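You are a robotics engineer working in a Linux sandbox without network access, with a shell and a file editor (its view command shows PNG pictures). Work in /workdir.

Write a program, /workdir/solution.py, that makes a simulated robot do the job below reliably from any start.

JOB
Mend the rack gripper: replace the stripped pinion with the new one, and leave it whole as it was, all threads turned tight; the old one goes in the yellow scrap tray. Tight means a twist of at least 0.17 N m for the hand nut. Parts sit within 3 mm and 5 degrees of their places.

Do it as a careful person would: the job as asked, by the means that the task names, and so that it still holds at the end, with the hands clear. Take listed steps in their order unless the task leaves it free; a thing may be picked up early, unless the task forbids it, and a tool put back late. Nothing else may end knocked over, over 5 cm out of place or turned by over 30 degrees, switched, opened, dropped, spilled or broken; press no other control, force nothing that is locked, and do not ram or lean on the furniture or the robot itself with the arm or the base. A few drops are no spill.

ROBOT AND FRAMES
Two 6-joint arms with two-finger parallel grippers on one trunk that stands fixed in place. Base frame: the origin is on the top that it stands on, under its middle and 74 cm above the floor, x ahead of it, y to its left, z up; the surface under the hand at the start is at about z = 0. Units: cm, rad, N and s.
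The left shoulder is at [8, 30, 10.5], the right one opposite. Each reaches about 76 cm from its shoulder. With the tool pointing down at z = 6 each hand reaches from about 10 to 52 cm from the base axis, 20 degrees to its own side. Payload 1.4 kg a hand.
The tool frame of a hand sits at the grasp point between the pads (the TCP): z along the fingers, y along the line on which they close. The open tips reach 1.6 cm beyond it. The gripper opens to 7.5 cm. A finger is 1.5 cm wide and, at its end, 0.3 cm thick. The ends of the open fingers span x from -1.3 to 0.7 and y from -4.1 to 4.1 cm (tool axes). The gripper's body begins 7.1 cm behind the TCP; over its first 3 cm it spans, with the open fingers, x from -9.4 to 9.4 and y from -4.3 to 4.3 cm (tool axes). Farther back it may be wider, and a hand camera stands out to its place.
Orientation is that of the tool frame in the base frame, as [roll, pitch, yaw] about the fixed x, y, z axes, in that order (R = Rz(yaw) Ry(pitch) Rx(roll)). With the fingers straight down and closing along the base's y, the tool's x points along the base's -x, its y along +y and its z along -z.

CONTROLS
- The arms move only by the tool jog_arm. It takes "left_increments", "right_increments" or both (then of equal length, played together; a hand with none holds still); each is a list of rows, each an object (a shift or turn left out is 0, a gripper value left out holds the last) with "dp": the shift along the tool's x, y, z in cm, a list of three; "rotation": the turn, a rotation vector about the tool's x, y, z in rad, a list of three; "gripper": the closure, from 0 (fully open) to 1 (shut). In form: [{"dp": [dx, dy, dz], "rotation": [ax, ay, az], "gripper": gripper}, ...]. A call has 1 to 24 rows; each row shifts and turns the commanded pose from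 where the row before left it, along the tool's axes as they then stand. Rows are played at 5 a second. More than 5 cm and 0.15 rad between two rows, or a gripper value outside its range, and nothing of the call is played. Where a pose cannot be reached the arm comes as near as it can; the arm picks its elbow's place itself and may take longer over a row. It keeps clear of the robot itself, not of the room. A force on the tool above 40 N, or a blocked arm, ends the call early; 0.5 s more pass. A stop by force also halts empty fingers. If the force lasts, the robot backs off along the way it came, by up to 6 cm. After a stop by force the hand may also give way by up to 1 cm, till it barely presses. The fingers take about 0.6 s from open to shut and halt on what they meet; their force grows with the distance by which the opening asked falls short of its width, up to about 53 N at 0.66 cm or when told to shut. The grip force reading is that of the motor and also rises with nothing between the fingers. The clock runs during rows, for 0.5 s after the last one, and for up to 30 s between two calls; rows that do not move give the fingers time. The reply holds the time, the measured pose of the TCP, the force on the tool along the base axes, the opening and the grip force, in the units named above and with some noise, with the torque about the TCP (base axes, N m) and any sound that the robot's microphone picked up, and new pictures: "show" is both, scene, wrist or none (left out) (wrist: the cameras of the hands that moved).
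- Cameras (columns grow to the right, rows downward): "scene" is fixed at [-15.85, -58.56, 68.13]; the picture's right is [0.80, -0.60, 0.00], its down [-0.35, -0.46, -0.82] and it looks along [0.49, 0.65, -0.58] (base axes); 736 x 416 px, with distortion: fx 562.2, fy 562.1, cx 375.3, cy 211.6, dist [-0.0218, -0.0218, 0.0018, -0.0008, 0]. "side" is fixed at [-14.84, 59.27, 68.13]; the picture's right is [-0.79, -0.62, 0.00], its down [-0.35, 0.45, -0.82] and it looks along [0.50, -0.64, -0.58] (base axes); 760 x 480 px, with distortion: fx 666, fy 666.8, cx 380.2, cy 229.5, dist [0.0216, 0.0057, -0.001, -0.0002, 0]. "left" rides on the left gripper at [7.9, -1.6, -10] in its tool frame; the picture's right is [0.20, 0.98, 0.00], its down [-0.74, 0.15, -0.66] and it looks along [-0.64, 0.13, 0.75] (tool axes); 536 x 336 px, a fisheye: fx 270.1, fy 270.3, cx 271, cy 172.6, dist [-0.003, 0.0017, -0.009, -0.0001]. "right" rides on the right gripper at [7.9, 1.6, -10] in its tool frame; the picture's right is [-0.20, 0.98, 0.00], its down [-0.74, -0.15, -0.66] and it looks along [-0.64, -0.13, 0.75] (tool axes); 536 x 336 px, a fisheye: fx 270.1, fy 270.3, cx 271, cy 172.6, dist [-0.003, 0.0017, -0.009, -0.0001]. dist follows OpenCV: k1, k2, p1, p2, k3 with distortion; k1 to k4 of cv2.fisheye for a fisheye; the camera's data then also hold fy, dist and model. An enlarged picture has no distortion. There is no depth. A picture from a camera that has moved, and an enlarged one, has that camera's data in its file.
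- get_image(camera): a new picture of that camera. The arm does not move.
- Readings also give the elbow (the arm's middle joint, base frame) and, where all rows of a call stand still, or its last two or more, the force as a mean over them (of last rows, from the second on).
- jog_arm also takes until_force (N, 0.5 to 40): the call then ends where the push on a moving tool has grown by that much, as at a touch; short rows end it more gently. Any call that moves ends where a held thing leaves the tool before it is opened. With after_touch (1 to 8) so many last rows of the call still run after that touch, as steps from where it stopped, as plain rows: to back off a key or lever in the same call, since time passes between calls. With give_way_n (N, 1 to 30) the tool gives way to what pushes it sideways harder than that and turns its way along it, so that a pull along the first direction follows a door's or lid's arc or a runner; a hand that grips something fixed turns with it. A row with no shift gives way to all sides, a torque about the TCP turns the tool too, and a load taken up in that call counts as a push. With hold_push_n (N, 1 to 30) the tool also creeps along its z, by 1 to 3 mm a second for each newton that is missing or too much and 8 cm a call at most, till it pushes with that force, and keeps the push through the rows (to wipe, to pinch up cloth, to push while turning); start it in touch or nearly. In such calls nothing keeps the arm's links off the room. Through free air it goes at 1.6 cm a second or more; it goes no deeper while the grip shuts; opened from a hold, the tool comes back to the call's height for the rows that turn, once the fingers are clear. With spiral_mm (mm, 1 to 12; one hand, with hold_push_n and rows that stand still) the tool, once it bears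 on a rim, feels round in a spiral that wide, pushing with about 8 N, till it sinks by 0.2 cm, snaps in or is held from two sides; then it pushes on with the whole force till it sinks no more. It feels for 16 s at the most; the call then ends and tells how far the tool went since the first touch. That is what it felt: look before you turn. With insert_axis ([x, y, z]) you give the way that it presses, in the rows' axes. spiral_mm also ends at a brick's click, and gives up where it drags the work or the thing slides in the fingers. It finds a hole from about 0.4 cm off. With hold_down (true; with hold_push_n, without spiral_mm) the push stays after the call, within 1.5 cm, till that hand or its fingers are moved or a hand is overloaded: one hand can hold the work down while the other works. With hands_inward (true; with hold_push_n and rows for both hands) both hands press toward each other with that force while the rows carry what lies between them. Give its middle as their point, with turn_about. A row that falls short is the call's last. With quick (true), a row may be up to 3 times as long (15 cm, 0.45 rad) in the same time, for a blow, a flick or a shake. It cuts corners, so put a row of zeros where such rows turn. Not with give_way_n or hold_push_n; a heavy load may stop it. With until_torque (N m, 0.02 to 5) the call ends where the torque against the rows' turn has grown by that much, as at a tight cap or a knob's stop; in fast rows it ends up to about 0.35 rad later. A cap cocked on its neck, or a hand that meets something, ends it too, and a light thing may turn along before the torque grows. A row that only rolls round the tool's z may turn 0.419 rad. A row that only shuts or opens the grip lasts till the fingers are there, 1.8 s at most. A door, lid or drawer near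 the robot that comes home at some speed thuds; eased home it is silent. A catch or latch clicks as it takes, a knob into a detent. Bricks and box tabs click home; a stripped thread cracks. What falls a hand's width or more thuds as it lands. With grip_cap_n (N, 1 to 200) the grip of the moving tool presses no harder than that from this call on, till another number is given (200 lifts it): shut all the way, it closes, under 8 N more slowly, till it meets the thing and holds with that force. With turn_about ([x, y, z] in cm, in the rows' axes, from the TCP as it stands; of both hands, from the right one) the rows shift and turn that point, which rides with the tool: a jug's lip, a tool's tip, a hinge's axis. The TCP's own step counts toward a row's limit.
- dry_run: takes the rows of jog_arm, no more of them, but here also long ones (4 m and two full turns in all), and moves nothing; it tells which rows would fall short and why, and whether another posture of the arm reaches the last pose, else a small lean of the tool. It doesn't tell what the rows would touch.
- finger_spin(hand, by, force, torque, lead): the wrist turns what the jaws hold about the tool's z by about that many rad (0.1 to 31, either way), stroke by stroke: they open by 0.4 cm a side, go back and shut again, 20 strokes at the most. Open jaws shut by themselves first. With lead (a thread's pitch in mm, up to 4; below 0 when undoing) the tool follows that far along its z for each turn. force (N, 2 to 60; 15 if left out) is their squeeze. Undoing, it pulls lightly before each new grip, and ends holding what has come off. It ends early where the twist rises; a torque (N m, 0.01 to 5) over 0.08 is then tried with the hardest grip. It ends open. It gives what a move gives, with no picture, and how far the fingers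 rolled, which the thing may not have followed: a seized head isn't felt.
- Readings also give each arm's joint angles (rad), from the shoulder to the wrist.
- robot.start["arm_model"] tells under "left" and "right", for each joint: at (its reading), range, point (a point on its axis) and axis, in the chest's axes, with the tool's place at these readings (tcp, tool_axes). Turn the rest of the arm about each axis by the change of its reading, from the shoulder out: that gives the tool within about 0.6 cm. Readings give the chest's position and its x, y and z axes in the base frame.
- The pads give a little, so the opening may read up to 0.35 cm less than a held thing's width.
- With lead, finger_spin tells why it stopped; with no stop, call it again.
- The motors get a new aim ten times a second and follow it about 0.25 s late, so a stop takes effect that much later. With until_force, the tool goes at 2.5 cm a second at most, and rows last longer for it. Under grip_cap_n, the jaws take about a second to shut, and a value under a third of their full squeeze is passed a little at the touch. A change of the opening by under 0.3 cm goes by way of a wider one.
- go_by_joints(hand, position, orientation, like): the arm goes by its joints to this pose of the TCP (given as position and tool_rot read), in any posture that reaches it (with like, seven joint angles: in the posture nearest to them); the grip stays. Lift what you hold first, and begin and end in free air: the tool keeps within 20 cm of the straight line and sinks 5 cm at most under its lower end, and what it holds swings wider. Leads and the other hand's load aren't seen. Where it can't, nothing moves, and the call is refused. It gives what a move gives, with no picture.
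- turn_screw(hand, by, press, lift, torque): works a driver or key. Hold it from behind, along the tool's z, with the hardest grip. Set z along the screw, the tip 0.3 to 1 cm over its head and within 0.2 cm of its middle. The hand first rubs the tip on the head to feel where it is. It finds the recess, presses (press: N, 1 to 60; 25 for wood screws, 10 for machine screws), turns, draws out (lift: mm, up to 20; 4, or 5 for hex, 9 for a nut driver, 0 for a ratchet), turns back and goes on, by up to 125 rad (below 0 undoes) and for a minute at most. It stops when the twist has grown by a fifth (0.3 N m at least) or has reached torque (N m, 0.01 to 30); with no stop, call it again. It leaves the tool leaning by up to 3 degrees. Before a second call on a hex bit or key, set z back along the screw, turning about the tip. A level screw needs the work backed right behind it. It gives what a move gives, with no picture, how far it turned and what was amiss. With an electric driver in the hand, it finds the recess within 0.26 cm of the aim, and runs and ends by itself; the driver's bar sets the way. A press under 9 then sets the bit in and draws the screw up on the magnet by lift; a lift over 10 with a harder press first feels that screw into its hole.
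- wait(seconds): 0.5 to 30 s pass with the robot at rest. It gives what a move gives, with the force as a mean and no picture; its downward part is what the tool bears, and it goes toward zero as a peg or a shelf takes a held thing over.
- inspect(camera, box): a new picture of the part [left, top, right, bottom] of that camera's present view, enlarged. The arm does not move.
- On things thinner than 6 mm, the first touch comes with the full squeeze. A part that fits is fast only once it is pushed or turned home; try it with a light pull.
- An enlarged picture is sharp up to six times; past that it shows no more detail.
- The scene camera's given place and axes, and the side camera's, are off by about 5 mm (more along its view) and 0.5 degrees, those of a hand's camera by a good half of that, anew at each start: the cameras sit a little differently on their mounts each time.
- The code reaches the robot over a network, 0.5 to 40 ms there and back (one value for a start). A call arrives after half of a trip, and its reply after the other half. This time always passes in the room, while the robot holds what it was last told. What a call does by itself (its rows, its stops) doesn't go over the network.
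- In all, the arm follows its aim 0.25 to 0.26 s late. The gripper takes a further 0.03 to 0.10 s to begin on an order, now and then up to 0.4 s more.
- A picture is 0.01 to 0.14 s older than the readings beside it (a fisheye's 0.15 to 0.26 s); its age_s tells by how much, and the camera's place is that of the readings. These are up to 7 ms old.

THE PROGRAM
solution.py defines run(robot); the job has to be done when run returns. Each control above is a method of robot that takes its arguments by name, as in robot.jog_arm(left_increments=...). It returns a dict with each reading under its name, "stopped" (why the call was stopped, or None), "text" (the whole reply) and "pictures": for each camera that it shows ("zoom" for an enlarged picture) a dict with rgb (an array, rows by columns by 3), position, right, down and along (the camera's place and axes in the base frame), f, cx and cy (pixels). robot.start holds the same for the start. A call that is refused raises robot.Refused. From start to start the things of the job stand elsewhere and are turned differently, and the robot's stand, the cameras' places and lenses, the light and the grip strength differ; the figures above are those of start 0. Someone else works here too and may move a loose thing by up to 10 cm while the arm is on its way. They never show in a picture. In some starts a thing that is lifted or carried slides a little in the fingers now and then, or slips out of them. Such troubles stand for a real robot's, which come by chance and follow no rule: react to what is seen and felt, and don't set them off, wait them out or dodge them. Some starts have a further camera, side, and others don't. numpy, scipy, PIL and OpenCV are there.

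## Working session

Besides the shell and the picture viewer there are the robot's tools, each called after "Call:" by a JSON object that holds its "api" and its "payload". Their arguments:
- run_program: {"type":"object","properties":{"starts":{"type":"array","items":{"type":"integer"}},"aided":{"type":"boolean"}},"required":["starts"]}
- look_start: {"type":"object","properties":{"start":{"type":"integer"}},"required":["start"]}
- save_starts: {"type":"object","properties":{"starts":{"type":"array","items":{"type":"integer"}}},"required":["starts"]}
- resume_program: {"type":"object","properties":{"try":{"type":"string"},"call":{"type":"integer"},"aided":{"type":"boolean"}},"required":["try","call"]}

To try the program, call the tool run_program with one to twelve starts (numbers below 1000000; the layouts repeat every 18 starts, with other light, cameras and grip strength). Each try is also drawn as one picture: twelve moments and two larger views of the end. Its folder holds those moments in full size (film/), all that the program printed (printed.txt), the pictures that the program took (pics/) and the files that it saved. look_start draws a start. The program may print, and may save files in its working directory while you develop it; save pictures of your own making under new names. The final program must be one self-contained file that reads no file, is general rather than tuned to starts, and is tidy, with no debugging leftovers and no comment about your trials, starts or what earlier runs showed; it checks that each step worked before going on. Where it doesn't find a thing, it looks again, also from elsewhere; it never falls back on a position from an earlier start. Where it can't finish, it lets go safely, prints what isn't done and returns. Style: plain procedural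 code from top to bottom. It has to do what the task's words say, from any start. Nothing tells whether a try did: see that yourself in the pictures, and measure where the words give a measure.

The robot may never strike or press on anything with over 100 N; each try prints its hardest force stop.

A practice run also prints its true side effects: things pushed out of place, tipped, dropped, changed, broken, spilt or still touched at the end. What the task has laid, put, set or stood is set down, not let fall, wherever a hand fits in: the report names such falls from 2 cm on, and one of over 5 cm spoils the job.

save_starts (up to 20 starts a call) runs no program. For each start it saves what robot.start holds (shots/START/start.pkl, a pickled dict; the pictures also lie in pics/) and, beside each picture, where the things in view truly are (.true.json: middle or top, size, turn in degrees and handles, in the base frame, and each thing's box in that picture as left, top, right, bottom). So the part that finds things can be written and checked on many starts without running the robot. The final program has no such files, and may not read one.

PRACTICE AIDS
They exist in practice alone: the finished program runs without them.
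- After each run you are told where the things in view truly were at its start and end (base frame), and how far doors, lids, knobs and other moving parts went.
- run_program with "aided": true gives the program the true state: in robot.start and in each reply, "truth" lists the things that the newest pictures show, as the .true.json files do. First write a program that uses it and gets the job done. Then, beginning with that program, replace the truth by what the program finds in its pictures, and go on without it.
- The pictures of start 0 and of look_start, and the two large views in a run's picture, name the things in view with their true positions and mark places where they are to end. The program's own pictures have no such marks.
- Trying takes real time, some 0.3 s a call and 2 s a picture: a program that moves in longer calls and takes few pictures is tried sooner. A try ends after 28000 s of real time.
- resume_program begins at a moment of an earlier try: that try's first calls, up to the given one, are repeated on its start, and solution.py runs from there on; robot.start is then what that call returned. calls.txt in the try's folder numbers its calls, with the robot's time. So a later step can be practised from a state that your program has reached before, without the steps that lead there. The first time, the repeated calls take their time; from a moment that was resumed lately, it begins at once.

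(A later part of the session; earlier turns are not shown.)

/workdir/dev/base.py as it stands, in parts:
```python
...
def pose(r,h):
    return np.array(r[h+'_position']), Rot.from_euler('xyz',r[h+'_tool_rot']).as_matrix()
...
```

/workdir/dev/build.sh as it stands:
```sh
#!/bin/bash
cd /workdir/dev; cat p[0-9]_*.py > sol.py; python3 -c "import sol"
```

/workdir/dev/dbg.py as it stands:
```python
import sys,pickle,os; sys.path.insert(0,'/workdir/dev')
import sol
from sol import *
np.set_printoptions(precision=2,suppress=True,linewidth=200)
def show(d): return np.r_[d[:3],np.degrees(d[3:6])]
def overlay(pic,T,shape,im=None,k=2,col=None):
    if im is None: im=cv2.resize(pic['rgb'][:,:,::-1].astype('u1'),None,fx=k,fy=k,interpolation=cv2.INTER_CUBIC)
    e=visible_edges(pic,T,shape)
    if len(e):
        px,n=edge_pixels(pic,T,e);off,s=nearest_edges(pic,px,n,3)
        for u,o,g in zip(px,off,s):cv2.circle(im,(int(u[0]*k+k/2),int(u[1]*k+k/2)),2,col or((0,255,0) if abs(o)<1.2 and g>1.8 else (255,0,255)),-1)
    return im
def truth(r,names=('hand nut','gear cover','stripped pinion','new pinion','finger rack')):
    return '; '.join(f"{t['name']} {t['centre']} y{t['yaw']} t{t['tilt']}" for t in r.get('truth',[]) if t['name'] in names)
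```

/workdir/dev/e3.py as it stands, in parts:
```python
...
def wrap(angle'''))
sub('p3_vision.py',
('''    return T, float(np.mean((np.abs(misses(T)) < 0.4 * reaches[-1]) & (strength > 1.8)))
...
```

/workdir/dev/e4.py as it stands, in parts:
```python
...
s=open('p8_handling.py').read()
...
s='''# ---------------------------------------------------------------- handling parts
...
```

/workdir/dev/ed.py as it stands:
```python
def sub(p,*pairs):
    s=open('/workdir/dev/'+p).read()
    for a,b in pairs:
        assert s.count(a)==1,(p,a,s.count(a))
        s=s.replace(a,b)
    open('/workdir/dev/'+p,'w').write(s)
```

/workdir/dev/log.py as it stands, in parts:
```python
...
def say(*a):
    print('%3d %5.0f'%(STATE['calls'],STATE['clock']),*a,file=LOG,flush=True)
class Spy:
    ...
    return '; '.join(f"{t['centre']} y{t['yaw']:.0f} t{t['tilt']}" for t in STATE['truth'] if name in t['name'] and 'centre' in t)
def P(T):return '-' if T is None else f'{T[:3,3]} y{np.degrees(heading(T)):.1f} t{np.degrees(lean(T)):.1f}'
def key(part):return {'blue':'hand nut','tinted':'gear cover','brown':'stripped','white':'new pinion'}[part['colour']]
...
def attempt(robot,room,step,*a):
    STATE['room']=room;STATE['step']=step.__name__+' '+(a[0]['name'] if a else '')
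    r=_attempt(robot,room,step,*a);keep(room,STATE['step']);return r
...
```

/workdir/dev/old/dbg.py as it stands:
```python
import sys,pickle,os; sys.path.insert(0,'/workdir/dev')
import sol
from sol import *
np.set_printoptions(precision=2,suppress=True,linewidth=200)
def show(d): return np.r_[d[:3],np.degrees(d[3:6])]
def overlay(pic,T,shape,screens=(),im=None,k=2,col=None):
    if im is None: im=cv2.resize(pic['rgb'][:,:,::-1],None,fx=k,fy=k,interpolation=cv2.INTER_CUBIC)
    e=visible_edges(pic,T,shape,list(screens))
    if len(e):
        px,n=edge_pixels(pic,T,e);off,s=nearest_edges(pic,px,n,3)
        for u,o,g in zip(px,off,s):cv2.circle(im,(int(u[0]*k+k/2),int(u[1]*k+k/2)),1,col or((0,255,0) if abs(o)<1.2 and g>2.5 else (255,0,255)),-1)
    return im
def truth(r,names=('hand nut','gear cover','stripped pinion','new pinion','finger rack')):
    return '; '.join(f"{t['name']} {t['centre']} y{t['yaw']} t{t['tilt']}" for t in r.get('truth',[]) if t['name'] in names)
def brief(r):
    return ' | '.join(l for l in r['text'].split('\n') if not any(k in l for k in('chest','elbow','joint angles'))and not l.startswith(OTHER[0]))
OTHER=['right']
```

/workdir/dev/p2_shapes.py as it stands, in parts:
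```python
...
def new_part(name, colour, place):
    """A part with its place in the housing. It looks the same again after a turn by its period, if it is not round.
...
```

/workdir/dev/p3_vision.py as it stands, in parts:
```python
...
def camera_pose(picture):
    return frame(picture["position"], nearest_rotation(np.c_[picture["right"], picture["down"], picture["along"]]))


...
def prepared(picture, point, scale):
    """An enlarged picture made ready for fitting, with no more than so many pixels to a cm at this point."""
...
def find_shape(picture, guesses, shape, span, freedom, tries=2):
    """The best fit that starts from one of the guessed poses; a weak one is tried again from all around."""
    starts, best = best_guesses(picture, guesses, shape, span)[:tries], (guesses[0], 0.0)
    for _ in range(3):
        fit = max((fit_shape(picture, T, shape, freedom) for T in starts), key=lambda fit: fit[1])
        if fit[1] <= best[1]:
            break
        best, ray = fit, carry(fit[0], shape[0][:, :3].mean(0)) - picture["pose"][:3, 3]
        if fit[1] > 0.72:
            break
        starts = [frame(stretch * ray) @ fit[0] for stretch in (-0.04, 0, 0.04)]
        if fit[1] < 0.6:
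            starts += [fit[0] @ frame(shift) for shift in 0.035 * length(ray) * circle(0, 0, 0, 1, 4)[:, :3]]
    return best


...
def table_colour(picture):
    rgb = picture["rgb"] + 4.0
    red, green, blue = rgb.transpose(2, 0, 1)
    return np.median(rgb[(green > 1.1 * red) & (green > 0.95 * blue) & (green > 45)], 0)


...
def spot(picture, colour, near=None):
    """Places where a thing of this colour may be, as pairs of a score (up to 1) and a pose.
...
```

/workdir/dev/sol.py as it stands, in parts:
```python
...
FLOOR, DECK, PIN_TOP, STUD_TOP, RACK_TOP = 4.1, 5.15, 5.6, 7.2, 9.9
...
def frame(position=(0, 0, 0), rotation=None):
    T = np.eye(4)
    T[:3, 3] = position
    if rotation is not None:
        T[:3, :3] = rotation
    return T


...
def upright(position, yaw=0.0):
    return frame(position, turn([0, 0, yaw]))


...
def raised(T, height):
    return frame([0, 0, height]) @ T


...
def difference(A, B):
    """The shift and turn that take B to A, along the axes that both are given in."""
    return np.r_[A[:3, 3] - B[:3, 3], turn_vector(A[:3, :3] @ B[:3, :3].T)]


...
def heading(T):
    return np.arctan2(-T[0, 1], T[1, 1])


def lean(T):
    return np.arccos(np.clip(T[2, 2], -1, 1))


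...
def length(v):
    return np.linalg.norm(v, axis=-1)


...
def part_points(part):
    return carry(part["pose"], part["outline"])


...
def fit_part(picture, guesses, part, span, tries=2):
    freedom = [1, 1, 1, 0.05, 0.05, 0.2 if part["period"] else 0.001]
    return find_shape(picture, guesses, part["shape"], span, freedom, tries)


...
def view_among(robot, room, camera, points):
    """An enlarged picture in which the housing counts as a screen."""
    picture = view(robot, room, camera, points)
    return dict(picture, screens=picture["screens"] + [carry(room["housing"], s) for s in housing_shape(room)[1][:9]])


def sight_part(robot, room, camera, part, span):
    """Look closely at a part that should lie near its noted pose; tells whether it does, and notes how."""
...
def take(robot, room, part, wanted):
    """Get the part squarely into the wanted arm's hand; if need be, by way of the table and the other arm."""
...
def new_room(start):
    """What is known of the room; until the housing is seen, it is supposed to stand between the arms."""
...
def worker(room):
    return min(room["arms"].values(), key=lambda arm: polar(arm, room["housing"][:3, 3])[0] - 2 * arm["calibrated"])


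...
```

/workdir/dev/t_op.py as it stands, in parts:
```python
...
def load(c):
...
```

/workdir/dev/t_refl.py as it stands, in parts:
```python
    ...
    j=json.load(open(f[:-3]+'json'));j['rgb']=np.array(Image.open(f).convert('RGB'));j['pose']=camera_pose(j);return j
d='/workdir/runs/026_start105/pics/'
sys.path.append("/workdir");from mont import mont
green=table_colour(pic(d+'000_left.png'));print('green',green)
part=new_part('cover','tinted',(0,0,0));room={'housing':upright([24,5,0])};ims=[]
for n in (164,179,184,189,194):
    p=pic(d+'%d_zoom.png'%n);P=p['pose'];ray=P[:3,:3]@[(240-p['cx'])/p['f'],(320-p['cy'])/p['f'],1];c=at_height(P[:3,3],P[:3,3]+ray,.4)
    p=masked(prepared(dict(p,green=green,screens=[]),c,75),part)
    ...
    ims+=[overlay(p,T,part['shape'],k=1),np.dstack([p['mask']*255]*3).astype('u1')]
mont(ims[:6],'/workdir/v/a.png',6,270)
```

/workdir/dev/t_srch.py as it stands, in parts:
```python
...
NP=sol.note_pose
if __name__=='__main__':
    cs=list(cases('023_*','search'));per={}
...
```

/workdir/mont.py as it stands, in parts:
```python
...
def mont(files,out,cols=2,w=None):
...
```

```bash
cd /workdir/dev; cat > t_refl2.py <<'E'
from dbg import *
import json,glob
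from PIL import Image
sys.path.append("/workdir");from mont import mont
def pic(f):
    j=json.load(open(f[:-3]+'json'));j['rgb']=np.array(Image.open(f).convert('RGB'));j['pose']=camera_pose(j);return j
d='/workdir/runs/026_start105/pics/'
def P(T):return f'{T[:3,3]} y{np.degrees(heading(T)):.1f} t{np.degrees(lean(T)):.1f}'
part=new_part('cover','tinted',(0,0,DECK));room={'housing':upright([24,5,0]),'parts':[part]};ims=[]
for a,b,c in ((172,174,179),(180,182,184),(185,187,189),(190,192,194)):
  z=pic(d+'%d_zoom.png'%b)
  for k,cam in enumerate(('scene','side')):
    f=pic(d+'%d_%s.png'%(a+k,cam))
    if length(np.subtract(f['position'],z['position']))>1:continue
    f['green']=table_colour(pic(d+'000_%s.png'%cam));s,pose=spot(f,'tinted')[0];print(cam,'%.2f'%s,P(pose))
    sol.view_among=lambda *a:prepared(dict(z,green=f['green'],screens=[]),pose[:3,3],75)
    t=dict(part,pose=pose);print(sol.sight_part(None,room,cam,t,1.2),P(t['pose']));ims.append(overlay(sol.view_among(),t['pose'],part['shape'],k=1))
    t['pose']=raised(t['pose'],-part_points(t)[:,2].min());print(' noted',P(t['pose']))
    h=pic(d+'%d_zoom.png'%c);p=prepared(dict(h,green=table_colour(pic(d+'000_left.png')),screens=[]),pose[:3,3],75)
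    g=[t['pose']@upright([0,0,0],y) for y in np.linspace(-.19,.19,7)]
    T,q=fit_part(p,g,part,2.5);print(' hand q%.2f'%q,P(T));ims.append(overlay(p,T,part['shape'],k=1))
    T,q=find_shape(p,[raised(x,z) for x in g for z in(-1.5,0,1.5)],part['shape'],2.5,[1,1,1,.05,.05,.2],8);print(' free q%.2f'%q,P(T))
mont(ims,'/workdir/v/a.png',4,400)
E
python3 t_refl2.py
```

```text
scene 0.98 [29.2 27.2  0. ] y-80.0 t0.0
True [29.16 27.05 -0.22] y-77.4 t0.0
 noted [29.16 27.05  0.  ] y-77.4 t0.0
 hand q0.42 [27.59 28.15 -0.11] y-75.8 t6.4
 free q0.42 [27.59 28.15 -0.11] y-75.8 t6.4
scene 0.92 [29.2 27.2  0. ] y-80.0 t0.0
True [29.21 27.01 -0.27] y-77.4 t0.0
 noted [29.21 27.01  0.  ] y-77.4 t0.0
 hand q0.42 [27.61 28.29  0.22] y-75.8 t4.4
 free q0.42 [27.6  28.13 -0.2 ] y-75.8 t6.7
scene 0.93 [29.2 27.2  0. ] y-80.0 t0.0
True [29.18 27.04 -0.24] y-77.4 t0.0
 noted [29.18 27.04  0.  ] y-77.4 t0.0
 hand q0.65 [27.54 28.45  0.04] y-75.8 t5.8
 free q0.41 [27.59 28.33  0.25] y-75.8 t4.3
scene 0.92 [29.2 27.2  0. ] y-80.0 t0.0
True [29.2  27.01 -0.26] y-77.5 t0.0
 noted [29.2  27.01  0.  ] y-77.5 t0.0
 hand q0.41 [27.61 28.3   0.25] y-75.7 t4.3
 free q0.41 [27.61 28.3   0.25] y-75.7 t4.3
```

View /workdir/v/a.png

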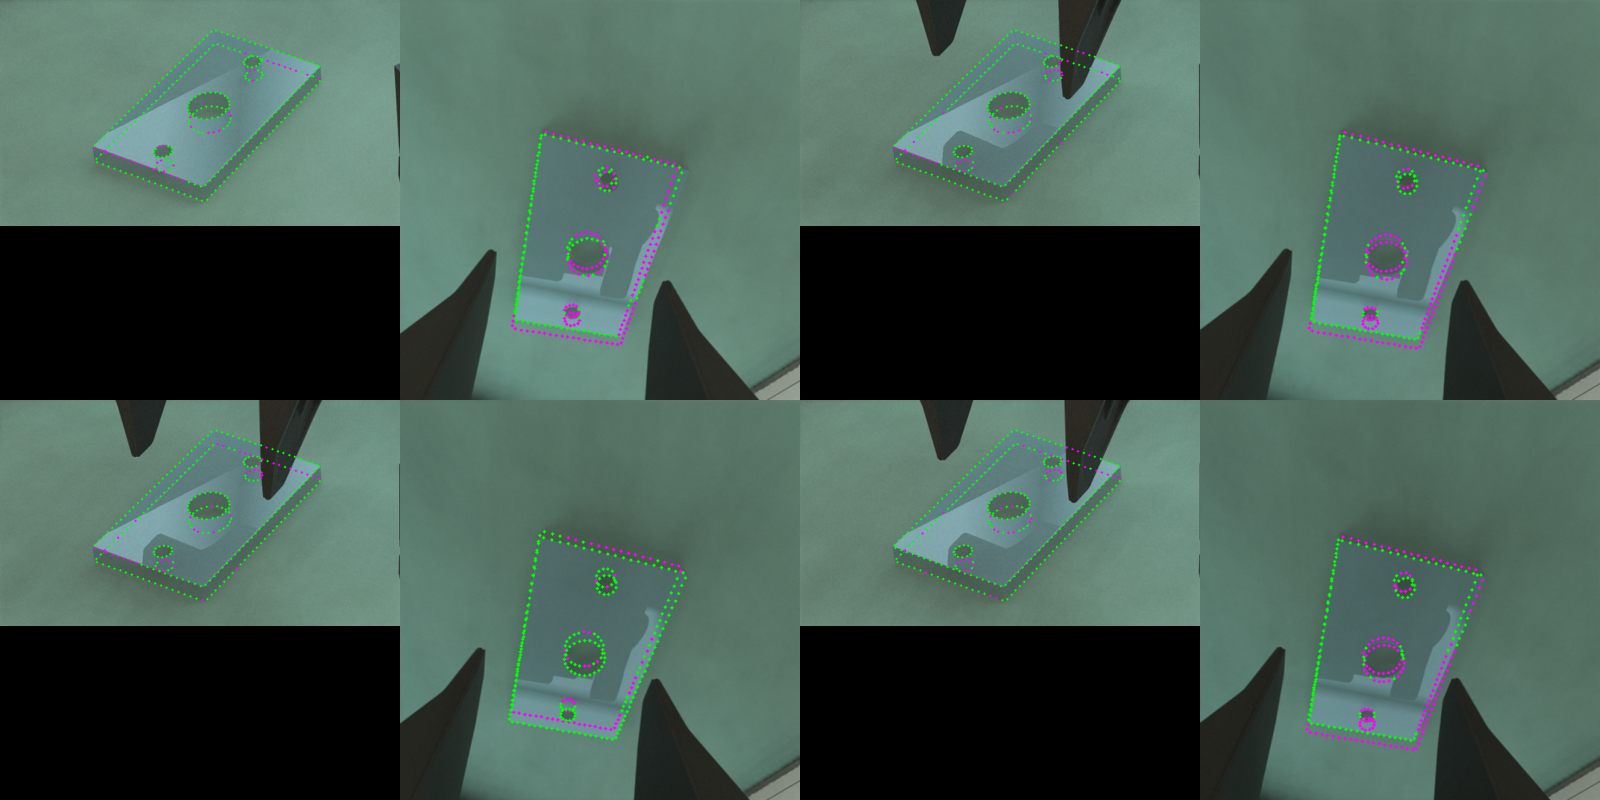

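```bash
cd /workdir/dev; python3 - <<'E'
from ed import sub
sub('p3_vision.py',
('''        starts = [frame(stretch * ray) @ fit[0] for stretch in (-0.04, 0, 0.04)]
''','''        starts = [frame(stretch * ray) @ fit[0] for stretch in (-0.04, 0, 0.04)]
        starts += [fit[0] @ frame([0, 0, height]) for height in (-0.75, 0.75)]
'''))
E
bash build.sh; python3 t_refl2.py | grep hand
cat > t_reg.py <<'E'
from dbg import *
import glob,importlib.util,multiprocessing as mp,random
spec=importlib.util.spec_from_file_location('old','/workdir/dev/old/v26/sol.py');old=importlib.util.module_from_spec(spec);spec.loader.exec_module(old)
def one(f):
    p,g,r,tru=pickle.load(open(f,'rb'));shape,a,k=pickle.load(open(f.replace('/f','/s'),'rb'))
    if not a or not .3<r[1]<=.72:return
    p=prepared(p,g[0][:3,3],1000);A=old.find_shape(p,g,shape,*a,**k);B=sol.find_shape(p,g,shape,*a,**k)
    return f[14:],len(shape[0]),A[1],B[1],show(difference(B[0],A[0]))
if __name__=='__main__':
    fs=sorted(glob.glob('/workdir/runs/02[45]_*/f*.pkl'));random.seed(1);random.shuffle(fs)
    with mp.Pool(2) as P:L=[x for x in P.map(one,fs[:1100],4) if x]
    print(len(L))
    for f,n,a,b,d in L:
        if length(d[:3])>.08 and b>.45:print(f,n,'%.2f>%.2f'%(a,b),d)
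E
OMP_NUM_THREADS=1 timeout 550 python3 t_reg.py
```

```text
 hand q0.64 [27.54 28.41  0.04] y-75.8 t6.0
 hand q0.63 [27.55 28.42  0.03] y-75.8 t5.9
 hand q0.65 [27.54 28.45  0.04] y-75.8 t5.8
 hand q0.65 [27.56 28.42  0.04] y-75.8 t5.8
157
024_start0/f137.pkl 710 0.71>0.72 [ 0.09 -0.02 -0.03 -0.06 -0.62 -0.08]
024_start11/f323.pkl 288 0.55>0.71 [-0.01 -0.   -0.75  0.07 -0.09 -0.01]
024_start0/f168.pkl 288 0.57>0.82 [ 0.03 -0.03 -0.79 -0.13 -0.02 -0.  ]
024_start7/f285.pkl 288 0.71>0.71 [-0.03 -0.04  0.08 -1.7   0.12  0.12]
024_start2/f1487.pkl 288 0.48>0.48 [ 0.18 -0.31 -0.78  0.42  0.58  0.08]
```

View /workdir/runs/026_start111/film.png

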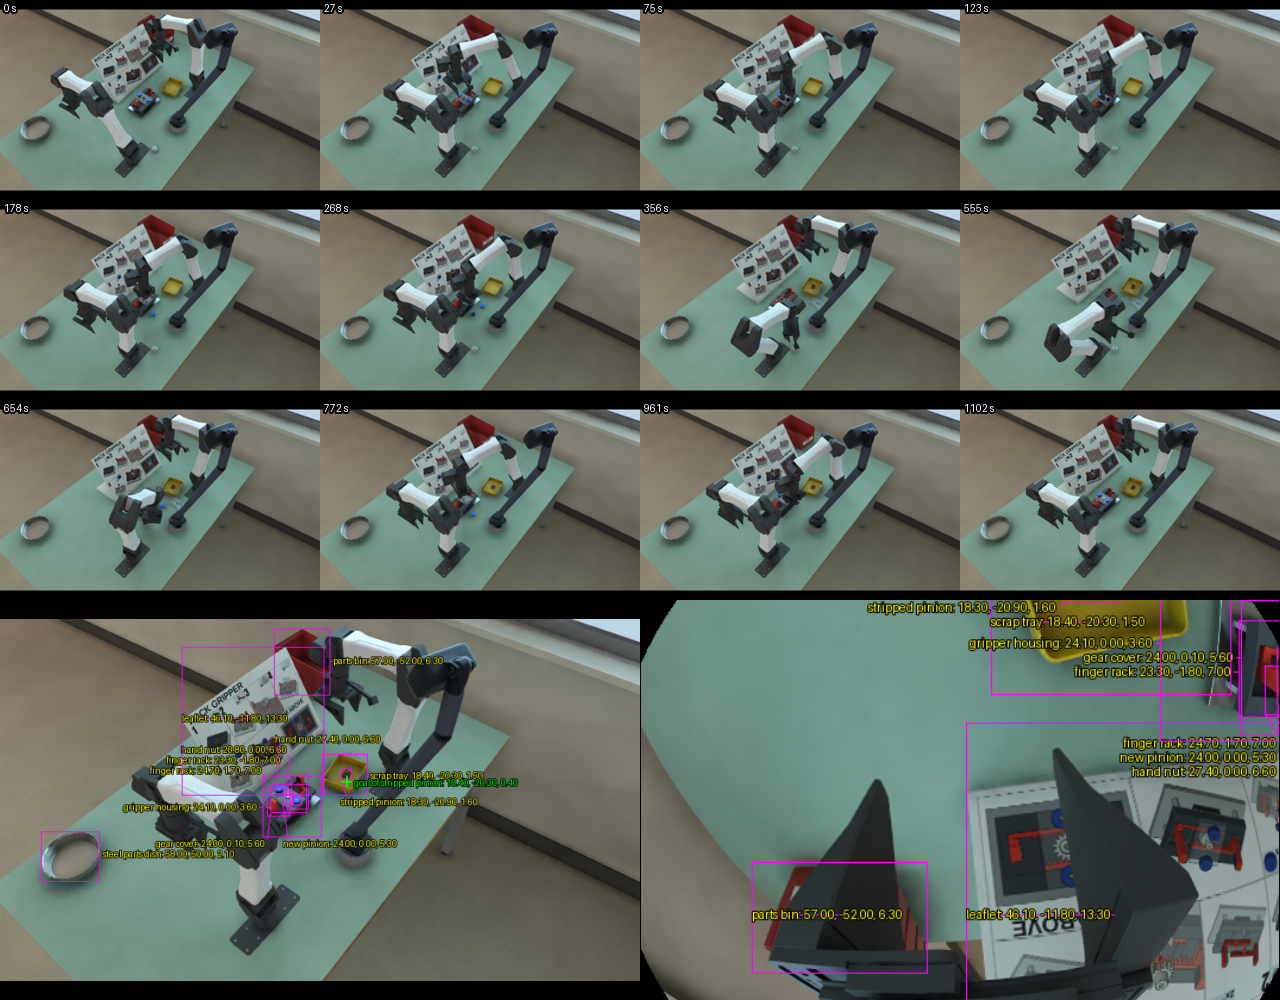

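```bash
cd /workdir; ls -d runs/*_start3 runs/*_start21 runs/*_start39 2>/dev/null; for d in runs/025_start21 runs/024_start3 runs/023_start3; do echo == $d; grep -n -A22 "pick_up left new pinion" $d/log.txt | head -26 | cut -c1-190; done
```

```text
runs/017_start3
runs/019_start3
runs/020_start21
runs/021_start21
runs/023_start3
runs/024_start3
runs/025_start21
== runs/025_start21
169:169   351 pick_up left new pinion 0.4 True
170-172   362     arrive left [ 0.46 19.11  6.2 ] y-48.6 t180.0 err [-0.09 -0.48  0.11 -1.5   0.72 -0.25]
171-173   362   sight left new pinion True q0.91 c0.91 [-0.5  18.54  0.39] y3.6 t0.0 true [0.7, 19.0, 1.2] y170 t0
172-174   365     arrive left [-0.5  18.54  5.09] y-47.8 t180.0 err [ 0.13  0.26 -0.16  0.94 -0.47  0.09]
173-175   365   sight left new pinion True q0.92 c0.92 [-0.52 18.51  0.4 ] y3.7 t0.0 true [0.7, 19.0, 1.2] y170 t0
174-176   367     arrive left [-0.52 18.51  5.1 ] y-47.8 t180.0 err [ 0.07 -0.05  0.01  0.27 -0.26  0.08]
175-177   367   sight left new pinion True q0.91 c0.91 [-0.5  18.48  0.39] y3.8 t0.0 true [0.7, 19.0, 1.2] y170 t0
176-178   369     glide left [-0.5  18.48  3.29] y-47.8 t180.0 err [ 0.01 -0.25  0.22 -0.96  0.02 -0.12] F[0.8, -0.4, 0.6] Mz0.02 o2.75 g0.0
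177-180   372     glide left [-0.5  18.48  4.09] y-47.8 t180.0 err [ 0.2   0.26 -0.02 -0.28 -0.17 -0.1 ] F[-1.2, 0.2, -0.7] Mz-0.01 o1.46 g60.0
178-182   376 INJECTED drop of new pinion share 0.41 [3.71, 10.14, 9.03]
179-182   376 !!!!! the new pinion slipped out of the fingers | nuts [14.7, -3.0, 0.7] y-53 t0; [14.7, 5.3, 0.7] y-48 t0 | cover [21.0, 16.6, 0.4] y-90 t0 | old [18.7, -20.4, 1.6] y-115 t0 |
180-182   376 ===== trouble real 628
181-184   379     glide left [ 3.95 11.39 13.  ] y-24.9 t179.5 err [-0.02 -0.2   0.17 -0.7  -0.1   0.32] F[-0.6, 0.5, -1.5] Mz0.01 o1.52 g0.0
182-188   380   sight scene new pinion True q0.91 c0.91 [ 2.34 12.49 -0.44] y-7.7 t0.0 true [2.6, 12.4, 1.2] y-175 t0
183-190   387     travel left [22.96  0.05 13.  ] y-60.5 t180.0 err [0.12 0.   0.05 0.05 0.08 0.31]
184-192   388   bearings q0.77 [-0.09 -0.1   0.    0.23  0.01 -0.16] err [ 0.2   0.01  0.08 -0.05  0.18  0.09]
185-192   388 racks [-0.02  0.01] [0.73 0.71] [24.7, 1.8, 7.0] y-90 t0; [23.3, -1.8, 7.0] y90 t0
186:192   388 pick_up left new pinion 0.4 True
187-195   398     arrive left [ 2.34 12.49  6.2 ] y-33.5 t180.0 err [ 0.14 -0.13 -0.03  0.11 -0.28 -0.21]
188-196   398   sight left new pinion True q0.90 c0.90 [ 1.35 11.96  0.43] y-7.1 t0.0 true [2.6, 12.4, 1.2] y-175 t0
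189-197   402     arrive left [ 1.35 11.96  5.13] y-7.1 t180.0 err [-0.06 -0.01  0.05  0.32  0.22 -0.17]
190-198   402   sight left new pinion True q0.92 c0.92 [ 1.38 11.95  0.44] y-7.0 t0.0 true [2.6, 12.4, 1.2] y-175 t0
191-199   404     glide left [ 1.38 11.95  3.34] y-7.1 t180.0 err [ 0.07 -0.08  0.1  -0.17 -0.15 -0.08] F[-0.7, 0.2, 1.7] Mz0.04 o2.79 g0.1
192-201   406     glide left [ 1.38 11.95  4.14] y-7.1 t180.0 err [ 0.18  0.18 -0.13 -0.2  -0.31  0.08] F[-0.6, 0.1, -1.3] Mz-0.01 o1.44 g38.3
193-203   413     travel left [23.05  0.05 12.8 ] y-0.0 t179.8 err [ 0.1   0.23  0.08 -0.04 -0.42  0.04]
194-204   413   bearings q0.85 [-0.17  0.03 -0.03 -0.33 -0.86 -0.05] err [ 0.1   0.23  0.08 -0.04 -0.42  0.04]
== runs/024_start3
205:204   416 pick_up left new pinion 0.4 True
206-206   424     travel right [ 24.99 -31.52  15.  ] y-0.0 t180.0 err [-0.25 -0.21 -0.29 -0.36  0.28  0.01]
207-207   429     travel left [21.61  3.28 15.5 ] y-59.7 t180.0 err [-0.02  0.09 -0.03  0.39  0.12  0.27]
208-208   429 calibrated left q0.72 [23.63 -0.17  0.  ] y-1.2 t0.0 [24.0, 0.0, 3.6] y-90 t0 [-25.7   32.87 -38.86  72.8   16.34  31.56]
209-211   438     arrive left [ 0.61 17.35  6.2 ] y-48.2 t180.0 err [ 0.04 -0.05 -0.06 -0.11  0.34 -0.03]
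210-212   438   sight left new pinion True q0.88 c0.88 [-0.31 17.85  1.16] y2.4 t0.0 true [0.7, 19.0, 1.2] y170 t0
211-213   441     arrive left [-0.31 17.85  5.86] y-49.0 t180.0 err [ 0.03 -0.08 -0.05  0.21 -0.18 -0.25]
212-214   441   sight left new pinion True q0.90 c0.90 [-0.41 17.78  1.17] y2.4 t0.0 true [0.7, 19.0, 1.2] y170 t0
213-215   443     arrive left [-0.41 17.78  5.87] y-49.0 t180.0 err [ 0.01 -0.01  0.05 -0.16 -0.14 -0.14]
214-216   443   sight left new pinion True q0.92 c0.92 [-0.43 17.78  1.14] y2.3 t0.0 true [0.7, 19.0, 1.2] y170 t0
215-217   445     glide left [-0.43 17.78  4.04] y-49.0 t180.0 err [-0.07 -0.27  0.18 -0.92  0.05 -0.16] F[-0.2, 0.0, 2.8] Mz-0.01 o2.8 g0.1
216-219   447     glide left [-0.43 17.78  4.84] y-49.0 t180.0 err [ 0.03  0.2  -0.04  0.03 -0.21 -0.14] F[-0.3, -0.1, -1.2] Mz0.01 o1.46 g41.8
217-219   447 spot new pinion [14.8 -9.6  0. ] y-1.2 t0.0
218-221   456     travel left [14.87 -9.68  5.65] y-52.7 t179.2 err [ 0.12  0.05 -0.02 -0.    0.07  0.27]
219-222   456   hold True q0.87 [ 0.02 -0.01 -0.    0.97  0.65  1.08] [14.9  -9.54  2.58] y-2.0 t1.2 true [14.9, -9.0, 3.6] y166 t1
220-223   457     glide left [14.87 -9.68  5.05] y-52.7 t179.2 err [ 0.09  0.12 -0.14  0.09  0.15  0.11] F[-0.2, -2.6, 0.5] Mz0.06 o1.46 g42.2
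221-224   458     glide left [14.87 -9.68  4.55] y-52.7 t179.2 err [ 0.07  0.01 -0.14 -0.1   0.02 -0.01] F[0.7, -3.3, -0.1] Mz0.01 o1.46 g42.2
222-225   460     glide left [14.87 -9.68  4.05] y-52.7 t179.2 err [ 0.03  0.04  0.01 -0.16  0.12 -0.13] F[0.0, 0.9, 0.3] Mz0.07 o1.46 g41.9
223-226   461     glide left [14.87 -9.68  3.55] y-52.7 t179.2 err [ 0.07  0.    0.12 -0.35 -0.01 -0.25] F[0.6, -1.5, 1.0] Mz0.01 o1.46 g42.4
224-227   462     glide left [14.87 -9.68  3.05] y-52.7 t179.2 err [ 0.04  0.05  0.18 -0.35 -0.01 -0.25] F[0.4, 0.2, 0.9] Mz-0.01 o1.46 g42.0
225-228   463     glide left [14.87 -9.68  2.55] y-52.7 t179.2 err [ 0.08  0.01  0.6  -0.46  0.06 -0.25] F[0.5, -1.6, 4.8] Mz0.0 o1.46 g41.6
226-229   464     glide left [14.87 -9.68  3.1 ] y-52.7 t179.2 err [ 0.06  0.12  0.16 -0.23  0.22 -0.13] F[-0.2, -1.4, -0.4] Mz-0.02 o1.46 g41.8
227-231   466     glide left [14.87 -9.68  5.03] y-52.7 t179.2 err [ 0.02  0.32 -0.2   0.46  0.44 -0.11] F[0.0, 0.4, -0.7] Mz-0.01 o2.77 g0.0
== runs/023_start3
292:310   615 pick_up left new pinion 0.4 True
293-311   618 TEXT right hand out of reach, approached as far as the arm can: row 4 (row 4: the arm would meet the robot's body; short by 0.5 cm and 0.0 rad)
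294-311   618 !!!!! the right arm did not get there: out of reach | nuts [14.6, -0.2, 0.7] y-38 t0; [14.7, -5.1, 0.7] y133 t0 | cover [8.2, -10.9, 0.4] y141 t0 | old [18.6, -21.1, 1.6] y-94 
295-311   618 ===== trouble real 1549
296-313   621     glide right [ 4.11 16.35 13.  ] y-21.6 t179.6 err [ 0.17  0.03  0.64  0.54 -0.53  0.22] F[0.7, 1.5, 0.9] Mz-0.02 o3.56 g0.0
297-314   626     travel right [23.9 -0.4 13. ] y58.8 t180.0 err [ 0.03  0.16  0.15  0.24 -0.07  0.2 ]
298-316   626   bearings q0.82 [-0.21  0.14  0.07 -0.21  0.08  0.14] err [ 0.08  0.16  0.14  0.28 -0.22  0.2 ]
299-316   626 racks [-0.13 -0.14] [0.69 0.92] [24.8, 1.7, 7.0] y-90 t0; [23.4, -1.6, 7.0] y91 t0
300-316   626 pick_up right new pinion 0.4 True
301-318   633 TEXT right hand out of reach, approached as far as the arm can: row 16 (row 16: the arm would meet the robot's body; short by 0.6 cm and 0.017 rad)
302-318   633 !!!!! the right arm did not get there: out of reach | nuts [14.6, -0.2, 0.7] y-38 t0; [14.7, -5.1, 0.7] y133 t0 | cover [8.2, -10.9, 0.4] y141 t0 | old [18.6, -21.1, 1.6] y-94 
303-318   633 ===== trouble real 1571
304-320   636     glide right [ 7.98 15.91 13.  ] y-6.2 t179.9 err [-0.02  0.17 -0.42 -0.6   0.07 -0.22] F[0.8, 3.6, 1.0] Mz-0.04 o3.64 g0.1
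305-321   640     travel right [23.9 -0.4 13. ] y58.8 t180.0 err [-0.22  0.05 -0.11 -0.2  -0.13  0.06]
306-323   641   bearings q0.83 [ 0.03 -0.01 -0.   -0.04  0.06 -0.02] err [-0.2   0.07 -0.11 -0.16 -0.28  0.06]
307-323   641 racks [-0.12 -0.14] [0.75 0.92] [24.8, 1.7, 7.0] y-90 t0; [23.4, -1.6, 7.0] y91 t0
308-325   647     arrive right [23.75 -6.09 12.2 ] y-1.5 t180.0 err [ 0.   -0.1  -0.03  0.16 -0.14 -0.09]
309-326   647   bearings q0.82 [-0.06  0.01  0.13  0.23 -0.49 -0.06] err [ 0.   -0.1  -0.03  0.16 -0.14 -0.09]
310-327   650     arrive right [23.75 -6.09 12.2 ] y-1.5 t180.0 err [ 0.04 -0.    0.09 -0.21 -0.04 -0.06]
311-328   650   bearings q0.80 [-0.03  0.   -0.02  0.26 -0.11  0.07] err [ 0.04 -0.    0.09 -0.21 -0.04 -0.06]
312-329   652     glide right [23.75 -6.09 10.5 ] y-1.5 t180.0 err [-0.02  0.03  0.08  0.22 -0.1   0.  ] F[0.1, 0.1, 0.6] Mz-0.02 o2.88 g0.0
313-331   653 RACKS [24.8, 1.7, 7.0] y-90 t0; [23.4, -1.8, 7.0] y90 t0
314-333   656     glide right [23.75 -6.09 12.7 ] y-1.5 t180.0 err [-0.19 -0.17 -0.31 -0.51  0.5  -0.02] F[-0.7, 0.0, -0.9] Mz-0.03 o2.88 g0.0
--
326:343   675 pick_up left new pinion 0.4 True
327-345   683     travel right [ 24.99 -31.52  15.  ] y-0.0 t180.0 err [-0.2  -0.2  -0.03 -0.45  0.03  0.2 ]
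```

```bash
cd /workdir; python3 - <<'E'
import json,glob,numpy as np
np.set_printoptions(precision=2,suppress=True)
for f in sorted(glob.glob('runs/026_start111/pics/*_zoom.json')):
    n=int(f.split('/')[-1][:3]);j=json.load(open(f))
    if 150<n<400:print(n,j['position'],np.array(j['along']),np.array(j['right']))
E
```

```text
153 [15.9, -13.65, 14.81] [-0.62  0.18 -0.76] [-0.22 -0.97 -0.05]
164 [15.89, -13.92, 13.72] [-0.62  0.18 -0.76] [-0.22 -0.97 -0.04]
170 [31.38, -1.6, 23.29] [-0.61  0.16 -0.77] [-0.21 -0.98 -0.03]
172 [31.34, -1.43, 19.48] [-0.62  0.17 -0.77] [-0.22 -0.97 -0.04]
174 [31.27, -1.48, 19.46] [-0.61  0.17 -0.77] [-0.22 -0.97 -0.03]
182 [24.18, -25.44, 16.31] [-0.49  0.4  -0.77] [-0.59 -0.8  -0.04]
193 [24.09, -25.74, 15.67] [-0.49  0.4  -0.77] [-0.6  -0.8  -0.04]
197 [18.17, -5.68, 22.82] [ 0.47  0.5  -0.73] [-0.74  0.67 -0.02]
202 [16.67, 9.07, 25.36] [ 0.45 -0.48 -0.76] [0.73 0.68 0.01]
206 [-4.47, 22.45, 15.46] [ 0.48 -0.51 -0.72] [ 0.62  0.77 -0.13]
215 [18.08, -5.75, 22.86] [ 0.46  0.51 -0.72] [-0.74  0.67  0.  ]
222 [-8.05, 20.23, 16.87] [ 0.62 -0.22 -0.75] [ 0.26  0.96 -0.07]
224 [-8.51, 19.88, 15.75] [ 0.6  -0.21 -0.77] [ 0.26  0.96 -0.06]
226 [-8.59, 20.03, 15.75] [ 0.6  -0.21 -0.77] [ 0.26  0.96 -0.07]
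228 [-8.56, 20.11, 15.71] [ 0.6  -0.22 -0.77] [ 0.26  0.96 -0.07]
231 [-8.47, 20.0, 15.6] [ 0.6  -0.22 -0.77] [ 0.26  0.96 -0.07]
233 [-8.52, 20.0, 15.44] [ 0.61 -0.23 -0.76] [ 0.26  0.96 -0.08]
235 [-8.5, 20.03, 15.5] [ 0.61 -0.22 -0.76] [ 0.26  0.96 -0.07]
243 [18.37, -5.74, 22.78] [ 0.46  0.5  -0.73] [-0.74  0.67 -0.  ]
249 [-8.35, 20.03, 16.98] [ 0.62 -0.23 -0.75] [ 0.26  0.96 -0.08]
251 [-8.49, 19.86, 15.72] [ 0.61 -0.21 -0.77] [ 0.26  0.96 -0.07]
254 [-8.56, 19.91, 15.56] [ 0.61 -0.22 -0.77] [ 0.26  0.96 -0.07]
256 [-8.53, 20.06, 15.75] [ 0.6  -0.22 -0.77] [ 0.26  0.96 -0.07]
258 [-8.5, 20.1, 15.74] [ 0.6  -0.22 -0.77] [ 0.26  0.96 -0.07]
260 [-8.5, 19.99, 15.51] [ 0.6  -0.22 -0.77] [ 0.26  0.96 -0.07]
262 [-8.46, 20.04, 15.55] [ 0.6  -0.22 -0.77] [ 0.26  0.96 -0.07]
271 [18.28, -5.75, 22.76] [ 0.46  0.51 -0.73] [-0.74  0.67 -0.  ]
277 [-8.48, 16.59, 17.15] [ 0.64  0.07 -0.77] [-0.18  0.98 -0.06]
279 [-8.75, 16.66, 16.38] [ 0.61  0.07 -0.79] [-0.18  0.98 -0.05]
281 [-8.77, 16.6, 16.21] [ 0.61  0.08 -0.79] [-0.19  0.98 -0.04]
284 [-8.81, 16.8, 16.18] [ 0.61  0.06 -0.79] [-0.18  0.98 -0.06]
286 [-8.82, 16.71, 16.17] [ 0.61  0.07 -0.79] [-0.18  0.98 -0.06]
288 [-8.81, 16.66, 16.18] [ 0.61  0.07 -0.79] [-0.19  0.98 -0.06]
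290 [-8.83, 16.76, 16.2] [ 0.61  0.07 -0.79] [-0.18  0.98 -0.06]
297 [18.13, -5.67, 22.76] [ 0.46  0.51 -0.73] [-0.75  0.67 -0.  ]
304 [-8.53, 16.76, 17.32] [ 0.63  0.06 -0.77] [-0.18  0.98 -0.07]
306 [-8.82, 16.49, 16.29] [ 0.62  0.09 -0.78] [-0.19  0.98 -0.04]
308 [-8.87, 16.55, 16.17] [ 0.61  0.08 -0.79] [-0.18  0.98 -0.05]
310 [-8.74, 16.71, 16.21] [ 0.61  0.07 -0.79] [-0.18  0.98 -0.06]
312 [-8.78, 16.67, 16.16] [ 0.61  0.07 -0.79] [-0.19  0.98 -0.06]
314 [-8.78, 16.68, 16.19] [ 0.61  0.07 -0.79] [-0.19  0.98 -0.06]
316 [-8.82, 16.69, 16.24] [ 0.61  0.07 -0.79] [-0.19  0.98 -0.06]
324 [18.21, -5.74, 22.82] [ 0.46  0.51 -0.73] [-0.74  0.67  0.  ]
331 [-8.49, 16.68, 17.5] [ 0.63  0.06 -0.77] [-0.18  0.98 -0.07]
333 [-8.73, 16.55, 16.35] [ 0.61  0.09 -0.79] [-0.19  0.98 -0.04]
335 [-8.86, 16.56, 16.19] [ 0.61  0.08 -0.79] [-0.18  0.98 -0.05]
337 [-8.75, 16.71, 16.19] [ 0.61  0.07 -0.79] [-0.18  0.98 -0.06]
339 [-8.8, 16.66, 16.14] [ 0.61  0.07 -0.79] [-0.19  0.98 -0.06]
347 [18.29, -5.85, 22.81] [ 0.46  0.51 -0.73] [-0.74  0.67 -0.  ]
354 [5.35, 12.71, 16.84] [-0.53  0.39 -0.75] [-0.65 -0.75  0.08]
356 [4.42, 12.65, 15.12] [-0.53  0.42 -0.74] [-0.65 -0.76  0.04]
358 [4.17, 12.54, 15.18] [-0.54  0.41 -0.74] [-0.65 -0.75  0.05]
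363 [20.36, 12.84, 14.81] [-0.55 -0.41 -0.73] [ 0.55 -0.83  0.06]
373 [20.41, 13.16, 14.76] [-0.55 -0.41 -0.73] [ 0.55 -0.83  0.05]
379 [7.75, 4.03, 16.84] [ 0.53  0.44 -0.72] [-0.62  0.78  0.01]
381 [8.17, 5.47, 15.05] [ 0.54  0.44 -0.72] [-0.62  0.79  0.02]
383 [8.14, 5.55, 15.22] [ 0.53  0.44 -0.72] [-0.62  0.79  0.03]
385 [8.03, 5.48, 14.9] [ 0.54  0.44 -0.72] [-0.62  0.79  0.02]
391 [17.29, -4.62, 22.18] [ 0.53  0.41 -0.74] [-0.63  0.78 -0.02]
393 [17.46, -4.8, 18.45] [ 0.53  0.42 -0.74] [-0.63  0.78 -0.01]
394 [17.46, -4.8, 18.45] [ 0.53  0.42 -0.74] [-0.63  0.78 -0.01]
396 [17.36, -4.77, 18.48] [ 0.53  0.43 -0.73] [-0.63  0.78 -0.  ]
397 [17.36, -4.77, 18.48] [ 0.53  0.43 -0.73] [-0.63  0.78 -0.  ]
```

```bash
cd /workdir; cat > dev/drive_log.py <<'E'
import sys; sys.path.insert(0,'/workdir/dev')
from log import *
def run(robot):
    try:sol.run(Spy(robot))
    except Exception:traceback.print_exc(file=sys.stdout)
E
cat > solution.py <<'E'
import sys; sys.path.insert(0,'/workdir/dev')
from log import *
def run(robot):
    try:
        robot=Spy(robot);room=sol.new_room(robot.start);new=room['parts'][4]
        sol.attempt(robot,room,sol.survey)
        def step(robot,room,part):
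            arm=sol.worker(room);sol.take(robot,room,part,arm)
            say('joints',arm['joints'],arm['range'].T)
        _a=sol.arrive
        def arrive(robot,room,arm,T):
            _a(robot,room,arm,T);say('       joints',arm['joints'],'meant',arm['meant'],'range',arm['range'][:,0],arm['range'][:,1])
        sol.arrive=arrive
        sol.attempt(robot,room,step,new)
    except Exception:traceback.print_exc(file=sys.stdout)
E
```

```text
(no output)
```

Call:
{"api": "run_program", "payload": {"starts": [111], "aided": true}}

```text
start 111: the program ran to its end; ended at 234 s after 149 calls; force stops 0; side effects: grp pinion is still touched; picture: runs/027_start111/film.png
truly, at the start (base frame, cm): finger rack middle [24.7, 1.8, 7.0], turned -90.0 degrees; finger rack middle [23.3, -1.8, 7.0], turned 90.0 degrees; new pinion middle [0.7, 19.0, 1.2], turned 170.0 degrees; gear cover middle [24.0, 0.0, 5.6], turned -90.0 degrees; hand nut middle [20.7, 0.0, 6.6], turned -90.0 degrees; hand nut middle [27.3, 0.0, 6.6], turned -90.0 degrees; stripped pinion middle [24.0, 0.0, 5.3], turned -90.0 degrees; yellow scrap tray top [18.4, -20.3, 0.4], turned -79.0 degrees; scrap tray middle [18.4, -20.3, 1.5], turned -79.0 degrees; leaflet middle [46.1, -11.8, 13.3], turned -90.0 degrees; steel parts dish middle [58.0, 50.0, 2.1], turned -90.0 degrees; gripper housing middle [24.0, 0.0, 3.6], turned -90.0 degrees; parts bin middle [57.0, -52.0, 6.3], turned -94.0 degrees
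truly, at the end (base frame, cm): finger rack middle [24.7, 1.8, 7.0], turned -90.0 degrees; finger rack middle [23.3, -1.8, 7.0], turned 90.0 degrees; new pinion middle [11.7, 4.7, 1.8], turned 175.0 degrees; gear cover middle [24.0, 0.0, 5.6], turned -90.0 degrees; hand nut middle [20.7, 0.0, 6.6], turned -90.0 degrees; hand nut middle [27.3, 0.0, 6.6], turned -90.0 degrees; stripped pinion middle [24.0, 0.0, 5.3], turned -90.0 degrees; yellow scrap tray top [18.4, -20.3, 0.4], turned -79.0 degrees; gripper housing middle [24.0, 0.0, 3.6], turned -90.0 degrees; scrap tray middle [18.4, -20.3, 1.5], turned -79.0 degrees; leaflet middle [46.1, -11.8, 13.3], turned -90.0 degrees; steel parts dish middle [58.0, 50.0, 2.1], turned -90.0 degrees
Trouble: the left arm did not get there: out of reach
Trouble: the hand does not settle over the new pinion
Trouble: the hand does not settle over the new pinion
Trouble: the left arm did not get there: out of reach
Trouble: the hand does not settle over the new pinion
Trouble: the left arm did not get there: out of reach
Trouble: the new pinion slipped out of the fingers
```

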